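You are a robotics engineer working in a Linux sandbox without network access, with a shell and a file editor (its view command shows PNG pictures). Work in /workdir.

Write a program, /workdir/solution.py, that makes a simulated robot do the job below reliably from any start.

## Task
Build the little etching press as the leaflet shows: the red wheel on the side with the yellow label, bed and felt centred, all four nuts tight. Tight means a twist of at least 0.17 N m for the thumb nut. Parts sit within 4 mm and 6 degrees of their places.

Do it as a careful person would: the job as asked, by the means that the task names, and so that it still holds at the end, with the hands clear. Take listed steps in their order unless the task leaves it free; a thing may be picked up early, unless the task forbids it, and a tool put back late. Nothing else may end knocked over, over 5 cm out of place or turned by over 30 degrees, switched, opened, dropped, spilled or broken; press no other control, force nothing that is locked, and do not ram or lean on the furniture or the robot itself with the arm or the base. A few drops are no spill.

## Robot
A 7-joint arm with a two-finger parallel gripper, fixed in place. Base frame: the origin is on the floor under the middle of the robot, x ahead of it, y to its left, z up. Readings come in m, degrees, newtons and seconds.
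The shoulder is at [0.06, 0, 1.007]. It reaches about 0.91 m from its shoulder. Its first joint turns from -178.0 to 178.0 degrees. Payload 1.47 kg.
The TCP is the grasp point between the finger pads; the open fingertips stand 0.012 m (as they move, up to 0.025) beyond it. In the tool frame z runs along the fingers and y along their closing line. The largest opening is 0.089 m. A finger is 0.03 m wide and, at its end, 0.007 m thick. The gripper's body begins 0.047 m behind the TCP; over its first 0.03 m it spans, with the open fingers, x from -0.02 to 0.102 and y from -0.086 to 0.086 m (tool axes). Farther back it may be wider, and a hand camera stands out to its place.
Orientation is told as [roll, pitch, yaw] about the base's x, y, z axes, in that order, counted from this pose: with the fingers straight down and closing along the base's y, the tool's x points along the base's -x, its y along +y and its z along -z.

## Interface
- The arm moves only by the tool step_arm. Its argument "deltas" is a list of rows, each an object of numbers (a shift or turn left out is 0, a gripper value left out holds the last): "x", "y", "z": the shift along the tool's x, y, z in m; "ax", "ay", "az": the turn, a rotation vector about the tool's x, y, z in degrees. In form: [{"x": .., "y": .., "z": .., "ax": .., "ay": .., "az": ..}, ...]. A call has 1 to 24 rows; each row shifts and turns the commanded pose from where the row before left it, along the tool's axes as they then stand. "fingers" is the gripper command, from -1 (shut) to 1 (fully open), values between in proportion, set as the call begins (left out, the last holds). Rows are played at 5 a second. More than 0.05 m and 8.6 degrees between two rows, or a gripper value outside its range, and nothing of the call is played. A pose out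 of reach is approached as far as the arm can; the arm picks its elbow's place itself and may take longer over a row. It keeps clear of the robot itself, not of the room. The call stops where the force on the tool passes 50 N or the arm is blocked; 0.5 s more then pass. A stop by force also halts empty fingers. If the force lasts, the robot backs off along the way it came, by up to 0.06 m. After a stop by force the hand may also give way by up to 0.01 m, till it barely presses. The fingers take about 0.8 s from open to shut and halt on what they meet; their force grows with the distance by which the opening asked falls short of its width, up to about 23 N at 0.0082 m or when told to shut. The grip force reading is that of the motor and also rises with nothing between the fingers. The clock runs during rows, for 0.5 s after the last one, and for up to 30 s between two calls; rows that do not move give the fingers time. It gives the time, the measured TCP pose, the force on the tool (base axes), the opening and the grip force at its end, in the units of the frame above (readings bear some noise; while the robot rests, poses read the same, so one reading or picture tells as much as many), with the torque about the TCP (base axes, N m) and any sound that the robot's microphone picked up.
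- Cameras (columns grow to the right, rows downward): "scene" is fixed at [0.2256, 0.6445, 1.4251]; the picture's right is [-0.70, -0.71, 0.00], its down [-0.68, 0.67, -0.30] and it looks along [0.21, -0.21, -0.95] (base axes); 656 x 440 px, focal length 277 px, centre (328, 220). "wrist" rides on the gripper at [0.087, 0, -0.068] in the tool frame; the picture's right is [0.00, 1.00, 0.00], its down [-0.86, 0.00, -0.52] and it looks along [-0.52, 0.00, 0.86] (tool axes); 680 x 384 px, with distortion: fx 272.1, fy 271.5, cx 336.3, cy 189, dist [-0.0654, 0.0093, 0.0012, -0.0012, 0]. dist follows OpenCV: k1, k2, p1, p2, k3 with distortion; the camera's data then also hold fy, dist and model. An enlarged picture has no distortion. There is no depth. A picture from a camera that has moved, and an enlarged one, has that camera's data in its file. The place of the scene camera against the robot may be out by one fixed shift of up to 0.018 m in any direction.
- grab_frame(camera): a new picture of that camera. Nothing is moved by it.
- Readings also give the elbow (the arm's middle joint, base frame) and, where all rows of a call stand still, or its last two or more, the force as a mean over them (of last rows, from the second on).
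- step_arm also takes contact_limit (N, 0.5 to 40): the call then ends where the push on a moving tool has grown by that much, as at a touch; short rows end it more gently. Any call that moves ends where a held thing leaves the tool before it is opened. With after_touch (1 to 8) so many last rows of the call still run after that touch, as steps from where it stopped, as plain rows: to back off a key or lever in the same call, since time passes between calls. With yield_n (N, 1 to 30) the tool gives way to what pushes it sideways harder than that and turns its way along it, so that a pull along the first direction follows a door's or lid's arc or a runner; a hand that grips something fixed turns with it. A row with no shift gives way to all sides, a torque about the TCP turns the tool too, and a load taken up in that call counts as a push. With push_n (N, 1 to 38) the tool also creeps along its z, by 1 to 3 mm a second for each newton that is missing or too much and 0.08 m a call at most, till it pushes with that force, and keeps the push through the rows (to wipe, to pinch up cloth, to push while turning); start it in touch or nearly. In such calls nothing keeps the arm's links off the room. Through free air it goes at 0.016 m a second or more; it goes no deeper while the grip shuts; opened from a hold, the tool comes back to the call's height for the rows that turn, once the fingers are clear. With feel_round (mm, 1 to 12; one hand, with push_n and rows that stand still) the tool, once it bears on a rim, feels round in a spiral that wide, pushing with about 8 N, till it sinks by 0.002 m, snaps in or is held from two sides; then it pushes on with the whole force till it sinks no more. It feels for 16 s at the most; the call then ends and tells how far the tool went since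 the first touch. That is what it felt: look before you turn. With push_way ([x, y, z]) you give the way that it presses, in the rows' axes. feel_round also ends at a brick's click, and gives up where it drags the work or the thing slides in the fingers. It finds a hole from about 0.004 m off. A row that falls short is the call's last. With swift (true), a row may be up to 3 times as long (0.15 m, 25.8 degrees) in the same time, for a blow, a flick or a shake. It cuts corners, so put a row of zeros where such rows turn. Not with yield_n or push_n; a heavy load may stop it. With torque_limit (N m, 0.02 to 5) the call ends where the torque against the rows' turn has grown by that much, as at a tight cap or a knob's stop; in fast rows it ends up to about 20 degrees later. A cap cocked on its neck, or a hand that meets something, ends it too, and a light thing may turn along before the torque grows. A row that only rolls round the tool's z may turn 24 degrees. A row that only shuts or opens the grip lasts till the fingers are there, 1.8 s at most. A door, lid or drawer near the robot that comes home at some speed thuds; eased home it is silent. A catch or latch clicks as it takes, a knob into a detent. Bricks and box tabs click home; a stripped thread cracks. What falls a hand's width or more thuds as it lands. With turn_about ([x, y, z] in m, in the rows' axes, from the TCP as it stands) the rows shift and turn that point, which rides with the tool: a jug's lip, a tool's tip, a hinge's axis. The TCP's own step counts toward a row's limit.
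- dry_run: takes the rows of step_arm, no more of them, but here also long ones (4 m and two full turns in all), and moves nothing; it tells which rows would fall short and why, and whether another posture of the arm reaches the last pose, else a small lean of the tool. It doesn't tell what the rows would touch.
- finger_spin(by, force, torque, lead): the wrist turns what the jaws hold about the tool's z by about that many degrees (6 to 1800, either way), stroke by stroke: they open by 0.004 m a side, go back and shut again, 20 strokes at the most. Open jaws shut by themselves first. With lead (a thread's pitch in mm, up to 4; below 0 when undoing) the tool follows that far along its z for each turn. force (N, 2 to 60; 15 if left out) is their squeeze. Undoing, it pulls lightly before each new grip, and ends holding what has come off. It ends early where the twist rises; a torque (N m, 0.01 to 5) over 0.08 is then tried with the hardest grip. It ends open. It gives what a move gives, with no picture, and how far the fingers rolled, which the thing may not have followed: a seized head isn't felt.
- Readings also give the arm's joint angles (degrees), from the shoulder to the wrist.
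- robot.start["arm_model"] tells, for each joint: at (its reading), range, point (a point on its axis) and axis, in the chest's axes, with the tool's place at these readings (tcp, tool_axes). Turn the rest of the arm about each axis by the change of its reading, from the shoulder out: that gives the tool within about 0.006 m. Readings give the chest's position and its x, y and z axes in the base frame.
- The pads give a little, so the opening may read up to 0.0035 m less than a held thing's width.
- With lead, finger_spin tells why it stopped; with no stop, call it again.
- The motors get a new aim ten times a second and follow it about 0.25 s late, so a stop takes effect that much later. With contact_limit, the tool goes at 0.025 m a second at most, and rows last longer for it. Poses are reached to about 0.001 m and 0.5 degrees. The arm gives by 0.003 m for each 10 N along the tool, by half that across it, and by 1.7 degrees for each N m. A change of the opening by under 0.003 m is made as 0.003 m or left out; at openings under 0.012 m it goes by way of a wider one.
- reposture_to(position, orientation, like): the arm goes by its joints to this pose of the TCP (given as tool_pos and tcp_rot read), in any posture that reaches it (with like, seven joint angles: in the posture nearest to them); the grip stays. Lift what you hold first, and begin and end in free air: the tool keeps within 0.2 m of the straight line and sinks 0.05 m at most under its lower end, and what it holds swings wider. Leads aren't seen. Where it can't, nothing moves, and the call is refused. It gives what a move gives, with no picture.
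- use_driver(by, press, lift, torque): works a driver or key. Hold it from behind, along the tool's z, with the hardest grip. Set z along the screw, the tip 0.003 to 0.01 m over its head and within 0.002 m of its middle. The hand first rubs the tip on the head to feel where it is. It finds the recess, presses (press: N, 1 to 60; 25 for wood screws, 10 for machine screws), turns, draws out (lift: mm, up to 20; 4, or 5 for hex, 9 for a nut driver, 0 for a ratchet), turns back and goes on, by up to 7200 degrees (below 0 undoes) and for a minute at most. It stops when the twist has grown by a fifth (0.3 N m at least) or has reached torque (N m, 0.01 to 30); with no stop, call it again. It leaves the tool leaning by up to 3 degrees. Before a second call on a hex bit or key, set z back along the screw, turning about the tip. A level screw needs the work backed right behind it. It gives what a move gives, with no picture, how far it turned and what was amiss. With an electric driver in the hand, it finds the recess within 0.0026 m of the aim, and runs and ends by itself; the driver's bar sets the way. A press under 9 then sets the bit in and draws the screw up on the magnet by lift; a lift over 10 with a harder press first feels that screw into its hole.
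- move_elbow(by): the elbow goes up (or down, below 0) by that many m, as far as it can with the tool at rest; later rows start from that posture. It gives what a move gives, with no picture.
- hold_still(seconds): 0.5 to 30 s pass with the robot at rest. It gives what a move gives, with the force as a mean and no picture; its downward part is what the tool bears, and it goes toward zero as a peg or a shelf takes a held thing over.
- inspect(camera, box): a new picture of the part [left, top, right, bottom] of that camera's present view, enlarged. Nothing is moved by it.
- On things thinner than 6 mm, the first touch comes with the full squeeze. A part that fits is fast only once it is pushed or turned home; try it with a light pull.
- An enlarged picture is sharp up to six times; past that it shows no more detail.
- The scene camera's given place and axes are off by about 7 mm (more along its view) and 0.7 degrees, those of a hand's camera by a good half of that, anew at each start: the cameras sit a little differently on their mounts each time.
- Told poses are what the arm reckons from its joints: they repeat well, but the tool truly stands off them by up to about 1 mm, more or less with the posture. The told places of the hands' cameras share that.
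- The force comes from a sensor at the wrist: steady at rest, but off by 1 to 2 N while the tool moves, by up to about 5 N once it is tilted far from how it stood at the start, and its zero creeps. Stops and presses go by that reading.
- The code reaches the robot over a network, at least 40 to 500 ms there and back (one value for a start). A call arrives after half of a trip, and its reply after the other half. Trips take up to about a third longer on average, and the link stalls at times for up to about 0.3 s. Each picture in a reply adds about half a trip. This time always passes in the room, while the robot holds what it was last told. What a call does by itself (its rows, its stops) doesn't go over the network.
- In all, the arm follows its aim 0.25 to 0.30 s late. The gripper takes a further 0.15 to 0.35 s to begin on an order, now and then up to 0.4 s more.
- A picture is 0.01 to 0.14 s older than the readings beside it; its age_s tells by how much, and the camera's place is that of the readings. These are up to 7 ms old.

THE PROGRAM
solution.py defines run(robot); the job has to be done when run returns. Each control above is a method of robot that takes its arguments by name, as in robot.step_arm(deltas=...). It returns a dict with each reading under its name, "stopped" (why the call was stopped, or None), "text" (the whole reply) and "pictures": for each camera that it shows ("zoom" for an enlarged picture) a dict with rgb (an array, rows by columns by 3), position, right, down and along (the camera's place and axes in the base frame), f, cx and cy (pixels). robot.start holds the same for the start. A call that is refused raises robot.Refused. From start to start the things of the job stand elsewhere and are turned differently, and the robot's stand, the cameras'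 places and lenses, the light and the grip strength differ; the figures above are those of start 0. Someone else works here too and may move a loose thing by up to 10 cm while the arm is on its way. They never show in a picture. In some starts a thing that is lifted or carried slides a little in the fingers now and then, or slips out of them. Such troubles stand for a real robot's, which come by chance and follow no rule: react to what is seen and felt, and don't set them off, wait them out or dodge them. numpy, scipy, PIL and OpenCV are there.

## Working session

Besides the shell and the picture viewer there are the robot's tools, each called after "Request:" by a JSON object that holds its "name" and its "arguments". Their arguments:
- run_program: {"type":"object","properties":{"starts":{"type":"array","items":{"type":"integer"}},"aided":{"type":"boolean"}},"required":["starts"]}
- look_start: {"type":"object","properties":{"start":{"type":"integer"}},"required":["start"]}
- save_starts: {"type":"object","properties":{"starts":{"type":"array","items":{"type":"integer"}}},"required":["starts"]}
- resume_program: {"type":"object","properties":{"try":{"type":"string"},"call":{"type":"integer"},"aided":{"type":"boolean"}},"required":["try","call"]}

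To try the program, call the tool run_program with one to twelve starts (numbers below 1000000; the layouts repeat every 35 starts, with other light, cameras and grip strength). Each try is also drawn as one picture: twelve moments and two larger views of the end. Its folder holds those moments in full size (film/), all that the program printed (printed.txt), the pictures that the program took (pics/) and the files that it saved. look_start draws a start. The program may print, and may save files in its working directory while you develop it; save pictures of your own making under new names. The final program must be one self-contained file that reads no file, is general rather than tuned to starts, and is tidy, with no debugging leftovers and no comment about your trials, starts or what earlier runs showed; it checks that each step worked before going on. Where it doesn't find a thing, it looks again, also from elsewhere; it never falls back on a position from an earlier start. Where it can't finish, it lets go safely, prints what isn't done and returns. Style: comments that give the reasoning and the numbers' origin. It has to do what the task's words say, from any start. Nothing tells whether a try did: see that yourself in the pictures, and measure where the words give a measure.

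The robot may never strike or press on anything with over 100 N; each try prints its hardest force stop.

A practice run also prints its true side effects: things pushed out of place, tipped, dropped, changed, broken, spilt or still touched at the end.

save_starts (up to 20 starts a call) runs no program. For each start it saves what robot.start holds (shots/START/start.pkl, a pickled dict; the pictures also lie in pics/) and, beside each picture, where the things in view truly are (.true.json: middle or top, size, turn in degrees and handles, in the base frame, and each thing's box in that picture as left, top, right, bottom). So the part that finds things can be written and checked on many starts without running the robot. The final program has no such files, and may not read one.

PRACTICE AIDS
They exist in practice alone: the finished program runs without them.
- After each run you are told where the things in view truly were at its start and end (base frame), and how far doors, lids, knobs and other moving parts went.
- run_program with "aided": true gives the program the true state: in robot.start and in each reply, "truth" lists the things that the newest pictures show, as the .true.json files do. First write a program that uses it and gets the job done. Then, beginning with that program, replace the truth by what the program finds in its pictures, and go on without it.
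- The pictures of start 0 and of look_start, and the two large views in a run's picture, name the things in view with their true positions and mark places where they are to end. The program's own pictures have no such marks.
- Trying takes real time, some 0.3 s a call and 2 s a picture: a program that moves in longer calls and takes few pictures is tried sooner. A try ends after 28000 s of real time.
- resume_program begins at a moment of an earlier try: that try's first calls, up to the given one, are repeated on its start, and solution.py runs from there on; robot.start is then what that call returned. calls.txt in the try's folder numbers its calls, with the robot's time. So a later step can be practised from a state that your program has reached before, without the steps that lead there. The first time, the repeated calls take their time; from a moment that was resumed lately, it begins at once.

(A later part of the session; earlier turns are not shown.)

```bash
cd /workdir && cat dev/h_plan.py dev/x_debug.py dev/sv.py dev/rep.sh dev/ed.py build.sh
```

```text
# ---------------------------------------------------------------------------
# Planning how to take a part and where to put it. Every choice has a cost,
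# about 1 for each thing that makes it somewhat less sure.
# ---------------------------------------------------------------------------
PLAY = 7  # the jaws open by this much more than a part's width
APPROACH = 55  # the hand comes in along its fingers from this far back
ROOMY = 8  # more clearance than this makes no difference
WOUND_BACK = -60  # the last joint's angle from which a long stroke on a nut stays clear of its stop at 178
Move = collections.namedtuple("Move", "cost start grasp width goal lift")


@functools.lru_cache(None)
def jaws_at_work(width):
    """The room that the hand takes up as it opens from that width and shuts again."""
    return Solids([np.vstack(pair) for pair in zip(hand(width).each, hand(width + PLAY).each)])


@functools.lru_cache(None)
def probes(width):
    """The few points of the working hand that are likeliest to touch something."""
    tip, y = fingertip(width), width / 2
    jaws = [box((-13.5, -5, 5, 13.5), (y + 2.2, y + 7.1), [tip]), box((-14.6, 14.6), [y], [tip - 1.5]),
            box((-15.8, 15.8), [y + 7.1 + PLAY / 2], tip - np.array([3, 14, 30])), box((-20, 20), [y + 45], [tip - 47])]
    return np.vstack(mirrored(jaws, Y) + [box((68, 103), (-22, 22), [-50]), box((-60, -40), (-19, 0, 19), [-77])])


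@functools.lru_cache(None)
def grasps(shape):
    """All fair ways to hold the shape: tool poses in its axes, widths and costs.

    A grasp is better the deeper the pads bite, and the less the part's weight, or
    a push of 2 N at its middle, tries to turn it between them.
    """
    found = []
    for across, width in zip(np.eye(3), shape.widths):
        if not width:
            continue
        points = box(*[[middle] if flat else np.linspace(low + 0.2, high - 0.2, int(min(high - low, 40) * 1.3) | 1)
                       for low, high, middle, flat in zip(shape.low, shape.high, shape.middle, across)])
        # The pads touch where the shape is just that wide.
        touch = [(shape.distance(points + side * (width / 2 - 0.15)) < 0) & (shape.distance(points + side * (width / 2 + 1)) > 0)
                 for side in (across, -across)]
        patch = points[touch[0] & touch[1]]
        centre = (patch.min(0) + patch.max(0)) / 2
        least = min(4, 0.3 * np.sort(np.ptp(patch, axis=0))[1])
        # The hand may also be rolled by half a turn, unless spinning a round shape comes to the same.
        rolls = [(1, 1, 1), (-1, -1, 1)][:2 if shape.axis is None or across @ shape.axis else 1]
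        for degrees in np.arange(0, 360, 7.5):
            along = apply(turn(across, degrees), np.roll(across, 1))
            R = np.array([np.cross(across, along), across, along]).T
            x, _, z = ((patch - centre) @ R).T
            steps = int((np.abs(x).max() + 8) / 2.5)
            for offset in 2.5 * np.arange(-steps, steps + 1):
                under = np.abs(x - offset) < 14.6
                if not under.any():
                    continue
                ends = z[under].min() + np.array([0.9, 1.6, 2.4, 3.4, 4.6, 6, 7.5, 9, 12, 15])
                side, front = 14.6 - np.abs(x[under] - offset), ends[:, None] - z[under]
                corner = 2.6 - np.hypot(2.6 - side, 2.6 - front)  # the pad's corners are rounded
                depth = np.where(np.maximum(side, front) < 2.6, corner, np.minimum(side, front))
                share = (depth > 0) / np.maximum((depth > 0).sum(1, keepdims=True), 1)
                spots = np.c_[x[under], z[under]]
                lever = np.linalg.norm(share @ spots, axis=1)
                spread = np.sqrt(np.maximum(share @ (spots ** 2).sum(1) - lever ** 2, 0))
                bites = depth.max(1)
                costs = (8 / (np.minimum(bites, 9) + 0.5) + 0.15 * (shape.weight + 2) * lever / (spread + 2)
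                         + 0.02 * (np.abs(share @ x[under] - offset) + ends - z[under].min()))
                found += [(pose(R * roll, centre + R @ (offset, 0, end + 1.5 - fingertip(width))), width, cost)
                          for end, cost, bite in zip(ends, costs, bites) if bite > least and cost < 10 for roll in rolls]
    return tuple(np.array(column) for column in zip(*found))


def can_screw(tools):
    """Which grasps hold a nut from above, along its axis."""
    return (tools[:, 2, 2] < -0.9999) & (np.abs(tools[:, :2, 3]).max(1) < 0.5)


def lean_cost(up):
    """The cost of a hand whose fingers point that much upward; -1 is straight down."""
    lean = np.degrees(np.arccos(np.clip(-up, -1, 1)))
    return np.where(lean < 66, lean / 100 + (lean / 42) ** 2, np.inf)


def crowding(room):
    return np.where(room > 0.15, 1.5 / (np.maximum(room, 0) + 0.3), np.inf)


def squared(shape, T):
    """The pose of a round shape, turned about its axis till the jaws can close level on it."""
    if shape.axis is None:
        return T
    across = np.eye(3)[np.flatnonzero(shape.widths)[0]]
    up = T[2, :3]
    return T @ turn(shape.axis, np.degrees(np.arctan2(-across @ up, np.cross(shape.axis, across) @ up)))


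def alike(shape, T):
    """All poses in which the shape looks as it does at T."""
    return (T @ shape.twins[:, None] @ shape.spins).reshape(-1, 4, 4)


def lying(shape, down):
    """Poses in which the shape stands on z = 0 so that it comes to rest with that direction down.

    To turn a part over, the hand has to lean so far that it helps to set the part
    down on an edge, from which it settles by itself.
    """
    level, found = aligning(down, -Z), []
    for axis, lean in [(X, 0)] + [(axis, 22) for axis in (X, -X, Y, -Y)]:
        T = turn(axis, lean) @ level @ shift(*-shape.middle)
        corners = apply(T, shape.corners)
        edge = corners[corners[:, 2].argmin()]
        if not lean or (edge @ np.cross(axis, Z) > 2 and shape.radius < 25):
            found += [turn(Z, a) @ shift(z=-edge[2]) @ T for a in range(0, 360, 30)]
    return np.array(found)


class Planner:
    def __init__(self, arm, world):
        self.arm, self.world = arm, world

    def rough_costs(self, tools, widths, part):
        """For many poses of the working hand, a lower bound of the cost; and the part of it that is exact."""
        world, flat = self.world, tools.reshape(-1, 4, 4)
        widths = np.repeat(widths, tools.shape[1])
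        posture, room = lean_cost(flat[:, 2, 2]), np.zeros(len(flat))
        for width in np.unique(widths):
            index = np.flatnonzero((widths == width) & np.isfinite(posture))
            points = probes(width) @ flat[index, :3, :3].transpose(0, 2, 1) + flat[index, None, :3, 3]
            least = np.minimum(points[..., 2].min(1, initial=np.inf) - world.bench, ROOMY)
            for shape, T in world.things(part):
                near = (least > 0) & (np.linalg.norm(flat[index, :3, 3] - apply(T, shape.middle), axis=1) < shape.radius + 130)
                distance = shape.distance(apply(inv(T), points[near].reshape(-1, 3)), ROOMY)
                least[near] = np.minimum(least[near], distance.reshape(-1, points.shape[1]).min(1))
            room[index] = least
        index = np.flatnonzero(np.isfinite(crowding(room)))
        # The hand comes and goes from behind and above, where the arm's reach is shorter.
        above = flat[index] @ shift(z=-APPROACH)
        above[:, 2, 3] = np.maximum(above[:, 2, 3], world.bench + 165)
        posture[index] += 2 * np.maximum(self.arm.strain(flat[index]), self.arm.strain(above)) ** 2
        for T in world.blocked:
            alike_turned = np.einsum("nij,ij->n", flat[:, :3, :3], T[:3, :3]) > 2.93  # within 15 degrees
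            posture += 2 * (alike_turned & (np.linalg.norm(flat[:, :3, 3] - T[:3, 3], axis=1) < 25))
        return (posture + crowding(room)).reshape(tools.shape[:2]), posture.reshape(tools.shape[:2])

    def release(self, tool, width, part, drop):
        """The least cost, and the height for it, of working the jaws up to drop mm over that pose."""
        best = np.inf, 0
        for lift in range(drop + 1):
            if 0.12 * lift + crowding(ROOMY) < best[0]:
                room = self.world.room(jaws_at_work(width), shift(z=lift) @ tool, ROOMY, part)
                best = min(best, (0.12 * lift + crowding(room), lift))
        return best

    def cheapest(self, poses, bounds, postures, grasp, width, part, drop):
        """The cost, the pose and the lift that are best for this grasp among the part's poses."""
        best = np.inf, None, 0
        for k in np.argsort(bounds)[:6]:
            if bounds[k] < best[0]:
                cost, lift = self.release(poses[k] @ grasp, width, part, drop)
                if cost + postures[k] < best[0]:
                    best = cost + postures[k], poses[k], lift
        return best

    def plan(self, part, goals, drop, screw=False):
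        """The best Move that takes the part to one of the goals, or None.

        Grasps are tried in the order of their lower bounds, till none can do better. The
        fingers come down by touch, so a grasp may reach 1 mm into what the part lies on.
        """
        shape, held = part.shape, part is self.world.load
        if held:
            tools, widths, costs, starts = inv(part.pose)[None], np.array([part.width]), np.zeros(1), goals[:0]
        else:
            tools, widths, costs = grasps(shape)
            starts = squared(shape, part.pose) @ shape.spins
            costs = np.where(can_screw(tools) | (not screw), costs, np.inf)
        bounds = costs + sum(lean_cost((poses[:, 2, :3] @ tools[:, :3, 2].T).min(0)) + crowding(ROOMY)
                             for poses in (starts, goals) if len(poses))
        order, best = np.argsort(bounds), Move(np.inf, *[None] * 5)
        for batch in np.array_split(order, len(order) * (len(starts) + len(goals)) // 8000 + 1):
            batch = batch[bounds[batch] < best.cost]
            if not len(batch):
                break
            put, put_posture = self.rough_costs(shift(z=drop) @ goals @ tools[batch, None], widths[batch], part)
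            fit_to_put = np.isfinite(put.min(1))
            batch, put, put_posture = batch[fit_to_put], put[fit_to_put], put_posture[fit_to_put]
            take, take_posture = self.rough_costs(shift(z=1) @ starts @ tools[batch, None], widths[batch], part)
            totals = costs[batch] + put.min(1) + (0 if held else take.min(1))
            for k in np.argsort(totals)[:60]:
                if totals[k] > best.cost - 0.05 or np.isinf(totals[k]):
                    break
                grasp, width = tools[batch[k]], widths[batch[k]]
                if not held and clearance(hand(width + PLAY), grasp, [(shape, np.eye(4))], ROOMY) < 2.5:
                    continue
                first, start, _ = (0, None, 0) if held else self.cheapest(starts, take[k], take_posture[k], grasp, width, part, 1)
                if costs[batch[k]] + first + put[k].min() < best.cost:
                    second, goal, lift = self.cheapest(goals, put[k], put_posture[k], grasp, width, part, drop)
                    if costs[batch[k]] + first + second < best.cost:
                        best = Move(costs[batch[k]] + first + second, start, grasp, width, goal, lift)
        return best if np.isfinite(best.cost) else None

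    def to_seat(self, part, seat):
        """The Move that puts the part in its seat. A nut gets there with the wrist wound back."""
        move = self.plan(part, alike(part.shape, self.world.frame @ seat.pose), seat.drop, part.shape is NUT)
        if move and part.shape is NUT:
            roll = self.arm.solve((move.goal @ move.grasp)[None])[0, 6]
            move = move._replace(goal=move.goal @ turn(Z, roll - WOUND_BACK))
        return move

    def hindrance(self, part, seat):
        """A loose neighbour that can be put aside, and without which the part could go straight to its seat."""
        for other in self.world.loose(part):
            if other.tries < 2 and clearance(*part, [other], 40) < 40 and not self.world.over(*other, other):
                without = copy.copy(self.world)
                without.parts = [p for p in without.parts if p is not other]
                if not without.over(*part, part) and Planner(self.arm, without).to_seat(part, seat) and self.aside(other):
                    return other
        return None

    def free_spots(self, part):
        """Three places with room all round, on the fittings board or else on the bare bench; the best first."""
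        world, radius = self.world, part.shape.radius
        (left, near, _), (right, _, _) = world.top.min(0) + radius + 30, world.top.max(0) - radius - 30
        levels = [apply(world.fixtures[FITTINGS_BOARD].pose, box(range(-80, 81, 5), range(-75, 76, 5), [BOARD_Z])),
                  apply(world.fixtures[LEAFLET].pose, box(np.arange(left, right, 8), np.arange(near, 0, 8), [0]))]
        points = np.vstack([apply(T, shape.cloud) for shape, T in world.things(part)])
        room = np.concatenate([KDTree(points[np.abs(points[:, 2] - spots[0, 2] - 78) < 75, :2]).query(spots[:, :2])[0]
                               for spots in levels]) - radius
        spots = np.vstack(levels)
        # The arm is most at ease about half a metre from its shoulder.
        merit = (np.minimum(room, 45) + 2 * (spots[:, 2] - world.bench)
                 - 0.15 * np.abs(np.linalg.norm((spots - self.arm.shoulder)[:, :2], axis=1) - 500))
        merit[room < 5] = -np.inf
        for _ in range(3):
            if np.isfinite(merit.max()):
                spot = spots[merit.argmax()]
                merit[np.linalg.norm(spots - spot, axis=1) < 40] = -np.inf
                yield spot

    def aside(self, part):
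        """A Move that puts the part down where it is easy to take, the right way up if that can be done."""
        shape, world = part.shape, self.world
        board, homes = HOMES.get(shape, (None, ()))
        choices = [alike(shape, T) for home in homes
                   if clearance(shape, T := world.fixtures[board].pose @ shift(*home), world.loose(part), 5) > 4]
        spots = list(self.free_spots(part))
        for rests in (shape.rests[:1], shape.rests[1:-1], shape.rests[1:][-1:]):
            if len(rests):
                choices += [shift(*spot) @ np.vstack([lying(shape, down) for down in rests]) for spot in spots]
        return next((move for goals in choices if (move := self.plan(part, goals, 4))), None)


# ======================= DEBUG =======================
import pickle, time as _time, traceback, sys as _sys
LOG = open('log.txt', 'w')
np.set_printoptions(suppress=True, precision=2, linewidth=200)
_D = dict(t=0, truth={}, n=0, b=None, last=[])
def log(*a): print('%6.0f' % _D['t'], *a, file=LOG, flush=True)
_N = {DRIVE: 'drive roller', BED: 'press bed', FELT: 'felt pad', ROLLER: 'top roller', BEARING: 'brass bearing', BLOCK: 'pressure block', YOKE: 'yoke bar', NUT: 'thumb nut', FRAME: 'press frame'}
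def vs_truth(shape, T):
    c = apply(T, shape.middle); L = [t for t in _D['last'] if t['name'] == _N.get(shape)]
    if not L: return ''
    t = min(L, key=lambda t: np.linalg.norm(1000 * np.array(t['centre']) - c))
    return 'err %s true tilt %s yaw %s' % ((c - 1000 * np.array(t['centre'])).round(1), t['tilt'], t['yaw'])
def in_frame(T):
    w = _D['b'].world
    if FRAME not in w.fixtures: return ''
    L = inv(w.frame) @ T
    return 'F%s up%s yaw %.1f' % (L[:3, 3].round(1), L[:3, 2].round(2), heading(L[:3, 0]))
def snap(tag, views, items, sc=1):
    ims = []
    for v in views:
        im = np.ascontiguousarray(v.rgb[..., ::-1])
        for sh, T in items:
            for p in v.project(apply(T, sh.point[shown_edges(sh, T, v, [i for i in items if list(i)[1] is not T])])):
                cv2.circle(im, tuple(int(round(16 * x)) for x in p), 6, (255, 0, 255), -1, cv2.LINE_AA, 4)
        ims.append(im)
    _D['n'] += 1
    cv2.imwrite('o%03d_%s.jpg' % (_D['n'], tag.replace(' ', '')), np.vstack(ims) if ims[0].shape[1] > 1000 else np.hstack(ims), [1, 80])
    return _D['n']
def dump(tag, views, **more):
    w = _D['b'].world
    keep = lambda v: dict(rgb=cv2.imencode('.jpg', v.rgb, [1, 97])[1], told=v.told, f=v.f, centre=v.centre, tool=v.tool, opening=v.opening)
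    with open('d%03d_%s.pkl' % (_D['n'], tag.replace(' ', '')), 'wb') as f:
        pickle.dump(dict(views=[keep(v) for v in views], mount=_D['b'].arm.mount, wood=_D['b'].arm.wood, bench=w.bench, top=w.top, truth=_D['last'],
                         things=[(t.shape.name, t.pose, SEATS.index(t.seat) if t.seat else None) for t in w.things()], **more), f)
def wrapm(cls, name, before=None, after=None):
    old = getattr(cls, name)
    def new(self, *a, **k):
        if before: before(self, *a, **k)
        try: r = old(self, *a, **k)
        except Mishap as m:
            if not getattr(m, 'logged', 0):
                m.logged = 1; log('MISHAP in', name, ':', m)
                if name == 'go': a_ = _D['b'].arm; log('    joints', a_.joints, 'model', a_.solve(_D['goal'][None]), 'gap', np.round(gap(a_.tool, _D['goal']), 1), a_.tool[:3, 3])
                if _P: snap('mishap', _P[-2:], _D['b'].world.things()) if _P[-1].size[0] == _P[-2].size[0] else 0; dump('mishap', _P[-4:])
            raise
        except Exception as m:
            if not getattr(m, 'logged', 0): m.logged = 1; log('Error', traceback.format_exc())
            raise
        if after: after(self, r, *a, **k)
        return r
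    setattr(cls, name, new)
_P = []
def _read(self, reply):
    _D['t'] = reply['t']
    _D['text'] = reply['text']
    for line in reply['text'].splitlines():
        if any(k in line.lower() for k in ('sound', 'heard', 'thud', 'crack', 'click')): log('   SOUND', line)
wrapm(Arm, 'read', before=_read)
def _pic(self, r, *a): _P.append(r); del _P[:-12]
wrapm(Arm, 'picture', after=_pic)
def _play(self, r, poses, *a, **k):
    if not r or _D.get('v'): log('     play', k.get('stride'), self.stopped[:60], 'F', self.force, 'M', self.moment, in_frame(self.tool @ _D['b'].world.load.pose if _D['b'].world.load else self.tool))
wrapm(Arm, 'play', after=_play)
wrapm(Arm, 'spin', after=lambda s, r, **k: log('   spin', k['by'], k['torque'], s.stopped, in_frame(s.tool), s.joints, [l for l in _D['text'].splitlines() if 'roll' in l][:1]))
wrapm(Scout, 'follow_slabs', after=lambda s, r, slabs: ([log('  slab', p.shape.name, in_frame(p.pose), vs_truth(p.shape, p.pose)) for p in slabs], snap('slabs', _P[-4::2], slabs)))
wrapm(Scout, 'close_views')
wrapm(Arm, 'raise_elbow', before=lambda s: _D.update(j=s.joints), after=lambda s, r: s.joints is _D['j'] or log('   ELBOW joints ', _D['j'], s.joints, s.stopped))
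_finish = Builder.finish
def _retest(self):
    if TEST_NUTS and not self.open_seats():
        for nut in [p for p in self.world.parts if p.shape is NUT]:
            seat = nut.seat; nut.seat = None
            self.scout.examine(nut); self.fitter.grip(nut, self.planner.to_seat(nut, seat))
            self.arm.spin(by=90, force=15, torque=0.17, lead=1.0); log(_D['text'])
            self.fitter.let_go(self.world.frame @ seat.pose); nut.seat = seat
    _finish(self)
Builder.finish = _retest
TEST_NUTS = False
def _things(tag, views):
    w = _D['b'].world
    for t in w.things():
        if not t.seat and (tag == 'survey' or id(t) not in _D.get('ids', ())): log('   ', tag, t.shape.name, '%.2f' % t.score, t.middle.round(0), 'up', t.pose[:3, 2].round(2))
    _D['ids'] = {id(t): t for t in w.things()}
    log('    missing', [s.name for s in _N if s is not FRAME and w.missing(s) > 0], 'pic', snap(tag, views, w.things())); dump(tag, views)
wrapm(Scout, 'measure_frame', after=lambda s, r, T, wide: (log('frame', r, T[:3, 3], s.world.fixtures.get(FRAME) and (s.world.frame[:3, 3], heading(s.world.frame[:3, 0]), s.world.fixtures[FRAME].score), 'mount', s.arm.mount[:3, 3], rotvec(s.arm.mount), s.arm.wood), r and snap('frame', _P[-9::3], s.world.things())))
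wrapm(Scout, 'find_leaflet')
wrapm(Scout, 'find_frame')
wrapm(Scout, 'find_boards', after=lambda s, r, views: _things('survey', views))
wrapm(Scout, 'update', after=lambda s, r, views: _things('update', views))
def _ex(s, r, part):
    V = [v for v in _P[-4:]]; V = V[::2] if (np.abs(apply(inv(s.world.frame), part.middle)[:2]) < (95, 50)).all() else V[2:]
    log('  examine', part.shape.name, '%.2f' % part.score, 'moved', (part.middle - _D['was']).round(1), in_frame(part.pose), vs_truth(part.shape, part.pose), 'frame', (inv(_D['F']) @ s.world.frame)[:3, 3], '%.2f' % heading((inv(_D['F']) @ s.world.frame)[:3, 0]), 'pic', snap('ex_' + part.shape.name, V, [part]))
    dump('ex_' + part.shape.name, V, index=s.world.things().index(part))
wrapm(Scout, 'examine', before=lambda s, p: _D.update(was=p.middle, F=s.world.frame), after=_ex)
def _plan(s, m, part, goals, drop, *a):
    log('  plan', part.shape.name, len(goals), m and 'c%.1f w%d tip%s lean %s %d lift %d' % (m.cost, m.width, apply(m.grasp, [0, 0, fingertip(m.width)]).round(1), m.start is not None and round(angle((m.start @ m.grasp)[:3, 2], -Z)), angle((m.goal @ m.grasp)[:3, 2], -Z), m.lift))
wrapm(Planner, 'plan', after=_plan)
wrapm(Fitter, 'grip', after=lambda s, r, part, move: log('  grip', '%.1f' % s.arm.opening, 'off', (inv(move.start @ move.grasp) @ s.arm.tool)[:3, 3], 'F', s.arm.force, 'j', s.arm.joints))
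wrapm(Fitter, 'lift')
wrapm(Pilot, 'check_load')
def _look(s, r, goal, sure):
    p = s.world.load; v = _P[-1]; T = v.tool @ p.pose
    log('  in hand', p.pose[:3, 3] - _D['H'][:3, 3], rotvec(p.pose @ inv(_D['H'])), '%.2f' % match(p.shape, T, [v], s.world.things()), vs_truth(p.shape, T), 'goal', (inv(goal) @ r)[:3, 3], 'pic', snap('hand_' + p.shape.name, [v], [(p.shape, T), (FRAME, r @ inv(goal) @ s.world.frame)]))
    dump('hand_' + p.shape.name, [v], held=_D['H'], width=p.width, name=p.shape.name, goal=goal)
wrapm(Fitter, 'look_at_load', before=lambda s, *a: _D.update(H=s.world.load.pose), after=_look)
wrapm(Fitter, 'lower', before=lambda s, *a: _D.update(v=1), after=lambda s, r, *a: (_D.update(v=0), log('  lowered, left %.1f' % r)))
wrapm(Fitter, 'place', after=lambda s, r, *a: r or log('  PLACE FAILED'))
wrapm(Pilot, 'go', before=lambda s, poses, stride: _D.update(goal=poses[-1]))
wrapm(Builder, 'advance', before=lambda s, seat: (_D.update(v=0), log('== seat', SEATS.index(seat), seat.shape.name, s.tries[seat], 'cpu %.0f' % _time.process_time())))
class Abort(BaseException): pass
def _guard(s, seat):
    if s.tries[seat] > 7 or _D.get('fail', 0) > 3 or _D['t'] > 4200: raise Abort()
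wrapm(Builder, 'advance', before=_guard)
wrapm(Fitter, 'place', after=lambda s, r, *a: r or _D.update(fail=_D.get('fail', 0) + 1))
wrapm(Builder, 'clear_away', before=lambda s, p, *a: log('  clear away', p.shape.name))
wrapm(Builder, 'set_down'); wrapm(Builder, 'recover'); wrapm(Builder, 'recheck'); wrapm(Scout, 'survey')
_init = Builder.__init__
def _binit(self, robot):
    _D['b'] = self; _init(self, robot)
Builder.__init__ = _binit
class _Spy:
    def __init__(self, robot): self._r = robot
    def __getattr__(self, name):
        v = getattr(self._r, name)
        if name != 'inspect': return v
        def f(**k):
            r = v(**k); _D['last'] = r.get('truth') or []; return r
        return f
_run = run
def run(robot):
    try: _run(_Spy(robot))
    except Abort: log('ABORT')
    except BaseException:
        log(traceback.format_exc()); raise
    finally: log('END cpu %.0f' % _time.process_time(), 'MB', __import__('resource').getrusage(0).ru_maxrss // 1024)
import os; os.environ["OPENBLAS_NUM_THREADS"]="1"
import sys,pickle,json,glob,time
for _f in sorted(glob.glob('/workdir/dev/[a-l]_*.py')):
    if not os.path.basename(_f).startswith('m_'): exec(compile('import numpy as np\n' and open(_f).read(),_f,'exec'))
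def overlay(view,items,sc=1,others=()):
    im=np.ascontiguousarray(view.rgb[...,::-1]); im=cv2.resize(im,None,fx=sc,fy=sc,interpolation=cv2.INTER_CUBIC if sc>=1 else cv2.INTER_AREA)
    for sh,T in items:
        i=shown_edges(sh,T,view,others)
        for p in view.project(apply(T,sh.point[i])):
            cv2.circle(im,tuple(int(round(16*v)) for v in (p+.5)*sc-.5),10,(255,0,255),-1,cv2.LINE_AA,4)
    return im
def grid(ims,cols,out='/workdir/m.png'):
    ims=list(ims); h=max(i.shape[0] for i in ims); w=max(i.shape[1] for i in ims)
    ims=[np.pad(i,((0,h-i.shape[0]),(0,w-i.shape[1]),(0,0))) for i in ims]
    while len(ims)%cols: ims.append(ims[0]*0)
    cv2.imwrite(out,np.vstack([np.hstack(ims[k:k+cols]) for k in range(0,len(ims),cols)]))
def mk(e,mount,wood=None):
    v=View.__new__(View); v.rgb=cv2.imdecode(e['rgb'],1); v.told=e['told'].copy(); v.mount=mount; v.tool=e['tool']; v.f=e['f']; v.centre=e['centre']; v.size=np.array(v.rgb.shape[1::-1]); v._drawn={}; v.opening=e['opening']
    v.blockers=[(hand(round(v.opening),False),v.tool)]
    if wood is not None: v.wood=np.float32([wood_tone(v.rgb,wood)[0],*wood[1:]])
    return v
def survey(s):
    f=sorted(glob.glob(f'/workdir/runs/*_start{s}/survey.pkl'))[-1]
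    D=pickle.load(open(f,'rb')); m=np.eye(4)
    w=wood_tone(mk(D['over'][0],m).rgb,(4.8,.28,.42))
    return {k:(v if k=='truth' else [mk(e,m,w) for e in v]) for k,v in D.items()},m
NAMES={s.name:s for s in (FRAME,LEAFLET,ROLLER_BOARD,FITTINGS_BOARD,DRIVE,BED,FELT,ROLLER,BEARING,BLOCK,YOKE,NUT)}
def load(f):
    D=pickle.load(open(glob.glob(f)[0],'rb')); V=[mk(e,D['mount'],D['wood']) for e in D['views']]
    class R: start=pickle.load(open('/workdir/shots/0/start.pkl','rb'))
    b=Builder(R); w=b.world; w.bench=D['bench']; w.top=D['top']; L=[]
    for n,T,s in D['things']:
        t=Thing(NAMES[n],T,0.6); L.append(t)
        if NAMES[n] in (FRAME,LEAFLET,ROLLER_BOARD,FITTINGS_BOARD): w.fixtures[t.shape]=t
        else: t.seat=None if s is None else SEATS[s]; w.parts.append(t)
    D['list']=L
    return D,V,b
#!/bin/bash
# rep.sh RUN: short report of each start of a run
for d in /workdir/runs/$1_start*; do echo "## $(basename $d): $(tail -1 $d/log.txt) | $(tail -1 $d/printed.txt | cut -c1-150)"; grep -E "MISHAP|FAILED|clear away|ABORT|Error|joints |SOUND|missing \['" $d/log.txt | cut -c1-150 | head -${2:-14}; done
def sub(f,a,b):
    f='/workdir/dev/'+f.replace('dev/',''); s=open(f).read(); assert s.count(a)==1,(f,s.count(a),a); open(f,'w').write(s.replace(a,b))
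def between(f,a,b,new):
    f='/workdir/dev/'+f.replace('dev/',''); s=open(f).read(); assert s.count(a)==1,(f,s.count(a),a); i=s.index(a); j=s.index(b,i+1) if b else len(s); open(f,'w').write(s[:i]+new+s[j:])
#!/bin/bash
# build.sh [extra files]: concatenates the modules into solution.py
cd /workdir; cat $(ls dev/[a-l]_*.py) "$@" > solution.py; python3 -m py_compile solution.py
```

```bash
cd /workdir && ls runs/019_start35 | head -120; grep -n -E "slab|felt" runs/019_start35/log.txt | cut -c1-220 | head -60
```

```text
calls.txt
d002_survey.pkl
d003_ex_bearing.pkl
d004_hand_bearing.pkl
d005_ex_bearing.pkl
d006_ex_bearing.pkl
d007_mishap.pkl
d008_update.pkl
d009_ex_bearing.pkl
d010_hand_bearing.pkl
d011_ex_bearing.pkl
d012_ex_driveroller.pkl
d013_hand_driveroller.pkl
d014_ex_driveroller.pkl
d015_ex_bed.pkl
d016_hand_bed.pkl
d017_ex_bed.pkl
d018_ex_felt.pkl
d019_ex_toproller.pkl
d020_hand_toproller.pkl
d021_ex_felt.pkl
d022_hand_felt.pkl
d023_hand_felt.pkl
d024_mishap.pkl
d025_update.pkl
d027_ex_felt.pkl
d028_hand_felt.pkl
d029_ex_felt.pkl
d030_ex_toproller.pkl
d031_hand_toproller.pkl
d032_ex_toproller.pkl
d034_ex_felt.pkl
d035_ex_toproller.pkl
d036_hand_toproller.pkl
d037_ex_felt.pkl
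d038_ex_toproller.pkl
d039_hand_toproller.pkl
d040_ex_toproller.pkl
d042_ex_felt.pkl
d043_mishap.pkl
d044_update.pkl
d045_mishap.pkl
d046_update.pkl
d047_mishap.pkl
d048_update.pkl
film
film.png
log.txt
o001_frame.jpg
o002_survey.jpg
o003_ex_bearing.jpg
o004_hand_bearing.jpg
o005_ex_bearing.jpg
o006_ex_bearing.jpg
o007_mishap.jpg
o008_update.jpg
o009_ex_bearing.jpg
o010_hand_bearing.jpg
o011_ex_bearing.jpg
o012_ex_driveroller.jpg
o013_hand_driveroller.jpg
o014_ex_driveroller.jpg
o015_ex_bed.jpg
o016_hand_bed.jpg
o017_ex_bed.jpg
o018_ex_felt.jpg
o019_ex_toproller.jpg
o020_hand_toproller.jpg
o021_ex_felt.jpg
o022_hand_felt.jpg
o023_hand_felt.jpg
o024_mishap.jpg
o025_update.jpg
o026_slabs.jpg
o027_ex_felt.jpg
o028_hand_felt.jpg
o029_ex_felt.jpg
o030_ex_toproller.jpg
o031_hand_toproller.jpg
o032_ex_toproller.jpg
o033_slabs.jpg
o034_ex_felt.jpg
o035_ex_toproller.jpg
o036_hand_toproller.jpg
o037_ex_felt.jpg
o038_ex_toproller.jpg
o039_hand_toproller.jpg
o040_ex_toproller.jpg
o041_slabs.jpg
o042_ex_felt.jpg
o043_mishap.jpg
o044_update.jpg
o045_mishap.jpg
o046_update.jpg
o047_mishap.jpg
o048_update.jpg
pics
printed.txt
solution.py
8:    54     survey felt 0.64 [130. 699. 758.] up [ 0. -0. -1.]
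89:   483 == seat 4 felt 1 cpu 158
90:   502   examine felt 0.74 moved [-0.1  1.   0.7] F[297.5  39.6  19.4] up[-0.    0.01 -1.  ] yaw -15.5 err [-0.8 -0.1  0.3] true tilt 0 yaw -62.0 frame [0. 0. 0.] 0.00 pic 18
91:   502   plan felt 4 None
92:   502   plan felt 4 c6.6 w52 tip[-52.3   0.    6. ] lean 7 7 lift 5
101:   550 == seat 4 felt 2 cpu 168
102:   568   examine felt 0.71 moved [ 0.4  0.1 -0.7] F[297.3  39.2  18.7] up[ 0.    0.01 -1.  ] yaw 164.5 err [-0.4  0.1 -0.4] true tilt 0 yaw -62.0 frame [0. 0. 0.] 0.00 pic 21
103:   568   plan felt 4 c6.8 w52 tip[52.3  0.   6. ] lean 7 7 lift 5
107:   598   plan felt 4 c0.9 w52 tip[52.1  0.1  8. ] lean False 10 lift 2
111:   619 MISHAP in advance : the felt would not go in
113:   655   slab bed F[ 0.3  0.1 52.2] up[-0.  0. -1.] yaw 179.7 err [-0.1 -0.4 -0.4] true tilt 0 yaw -47.0
114:   655 == seat 4 felt 3 cpu 175
115:   673   examine felt 0.70 moved [-0.9 -0.2 -0.5] F[294.2  56.4  19.4] up[-0.    0.01 -1.  ] yaw -178.3 err [-0.7 -0.2  0.3] true tilt 0 yaw -45.0 frame [0. 0. 0.] 0.00 pic 27
116:   673   plan felt 4 c6.2 w52 tip[57.5  0.   7.7] lean 0 0 lift 6
121:   721 == seat 4 felt 4 cpu 180
122:   735   examine felt 0.64 moved [-0.8 -0.1  0.7] F[ 0.   0.6 56. ] up[-0.01 -0.04 -1.  ] yaw -179.9 err [-0.6 -0.6  0.9] true tilt 0 yaw 133.0 frame [0.47 0.12 0.  ] -0.25 pic 29
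133:   808   slab bed F[ 0.1  0.5 52.2] up[-0.  0. -1.] yaw 179.6 err [-0.4 -0.6 -0.4] true tilt 0 yaw -47.0
134:   808   slab felt F[-27.1  -0.1  56. ] up[-0.01 -0.04 -1.  ] yaw 179.6 err [ 18.9 -19.9   0.9] true tilt 0 yaw 133.0
135:   808 == seat 4 felt 4 cpu 187
136:   821   examine felt 0.43 moved [ 1.6 -2.8 -0.1] F[-29.7   0.4  55.8] up[ 0. -0. -1.] yaw 0.0 err [ 20.5 -22.7   0.8] true tilt 0 yaw 133.0 frame [-0.53  0.06  0.01] -0.14 pic 34
144:   876 == seat 4 felt 5 cpu 192
145:   890   examine felt 0.68 moved [-21.1  22.   -0.5] F[ 0.5  0.6 52.5] up[-0.    0.03  1.  ] yaw -179.8 err [-0.7 -0.7  0.2] true tilt 0 yaw 133.0 frame [-0.14 -0.05  0.  ] -0.22 pic 37
155:   965   slab bed F[ 0.3  0.4 52.2] up[-0.  0. -1.] yaw 179.6 err [-0.2 -0.4 -0.4] true tilt 0 yaw -47.0
156:   965   slab felt F[-27.5  -0.1  52.5] up[-0.    0.03  1.  ] yaw 179.9 err [ 19.2 -20.3   0.2] true tilt 0 yaw 133.0
157:   965 == seat 4 felt 5 cpu 200
158:   973   examine felt 0.35 moved [ 0.5 -0.7 -0.7] F[-28.3  -0.1  54.6] up[ 0.01  0.04 -1.  ] yaw 179.8 err [ 19.7 -21.1  -0.5] true tilt 0 yaw 133.0 frame [-0.16  0.07 -0.02] -0.10 pic 42
159:   973 MISHAP in advance : what was taken for the felt may be something else
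160:   993     missing ['felt'] pic 44
161:   993 == seat 4 felt 6 cpu 205
162:   993 MISHAP in advance : a felt is missing
163:  1010     missing ['felt'] pic 46
164:  1010 == seat 4 felt 7 cpu 218
165:  1010 MISHAP in advance : a felt is missing
166:  1038     missing ['felt'] pic 48
```

View /workdir/runs/019_start35/o033_slabs.jpg

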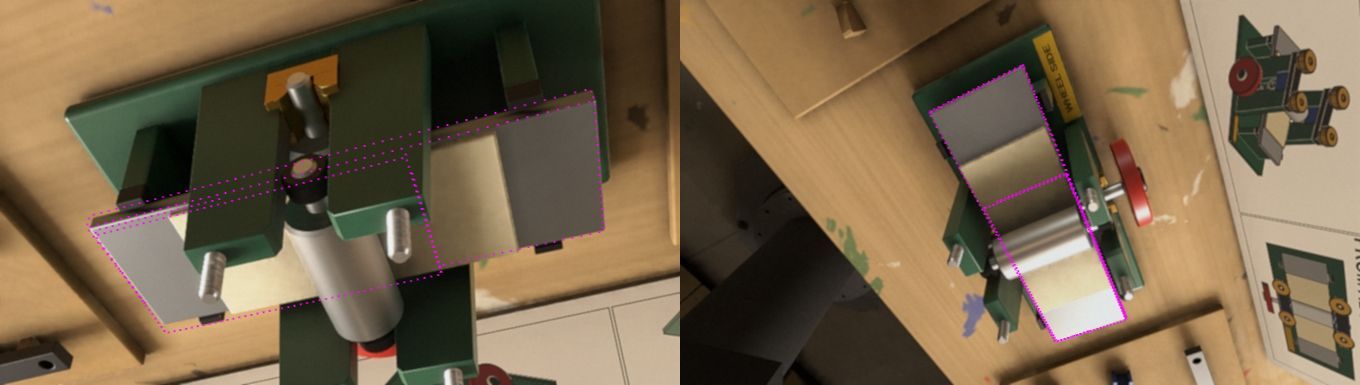

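View /workdir/runs/019_start35/o034_ex_felt.jpg

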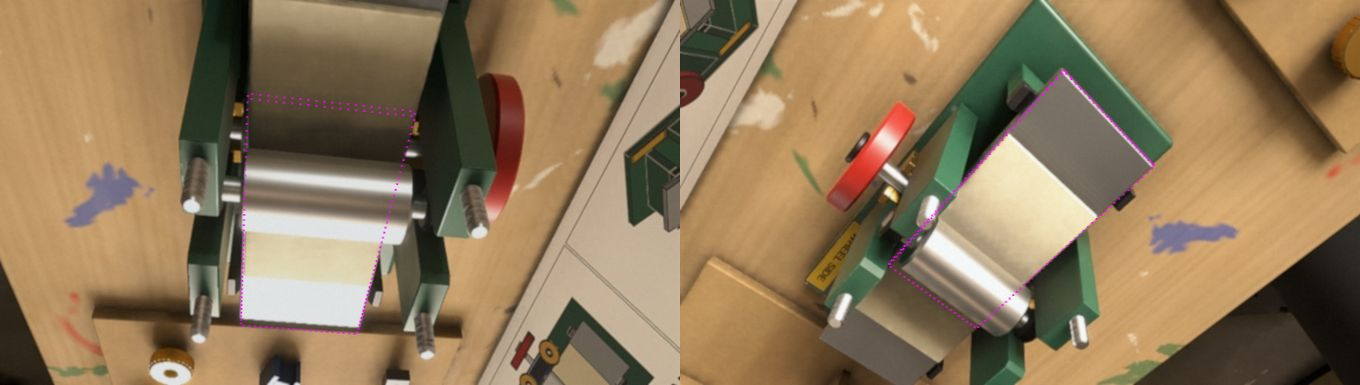

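```bash
cd /workdir && ls runs/019_start35/pics | head -8; ls runs/019_start35/pics | wc -l; sed -n 1,12p runs/019_start35/calls.txt | cut -c1-200; f=$(ls runs/019_start35/pics/*.json | sed -n 30p); echo $f; cat $f | head -50; ls runs; df -h /workdir | tail -1
```

```text
000_scene.json
000_scene.png
000_wrist.json
000_wrist.png
004_zoom.json
004_zoom.png
005_zoom.json
005_zoom.png
494
1 5.5 s step_arm
2 8.7 s step_arm
3 8.7 s inspect
4 8.9 s inspect
5 11.7 s step_arm
6 11.8 s inspect
7 11.9 s inspect
8 19.8 s step_arm
9 20.6 s step_arm
10 20.7 s inspect
11 20.8 s inspect
12 20.9 s inspect
runs/019_start35/pics/047_zoom.json
{"position": [0.2867, 0.546, 1.1588], "right": [0.705, -0.7092, -0.0008], "down": [-0.7048, -0.7008, 0.1102], "along": [-0.0787, -0.0771, -0.9939], "f": 698.8, "cx": 944.8, "cy": 180.0, "age_s": 0.022}002_start0
003_start16
004_start11
005_start11
006_start11
007_start10
007_start9
008_start0
008_start1
008_start10
008_start13
008_start2
008_start3
008_start4
008_start5
008_start6
008_start7
008_start8
008_start9
009_start0
010_start0
012_start0
012_start10
012_start11
012_start12
012_start15
013_start0
014_start1
014_start13
014_start14
014_start17
014_start3
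014_start6
014_start9
015_start11
015_start12
016_start16
016_start18
016_start2
016_start4
016_start5
016_start7
016_start8
016_start9
017_start1
017_start10
017_start11
017_start12
017_start15
017_start19
017_start3
017_start8
018_start19
019_start15
019_start35
019_start41
019_start44
019_start48
019_start49
019_start52
019_start54
/dev/vda        252G  5.3G   76G   7% /
```

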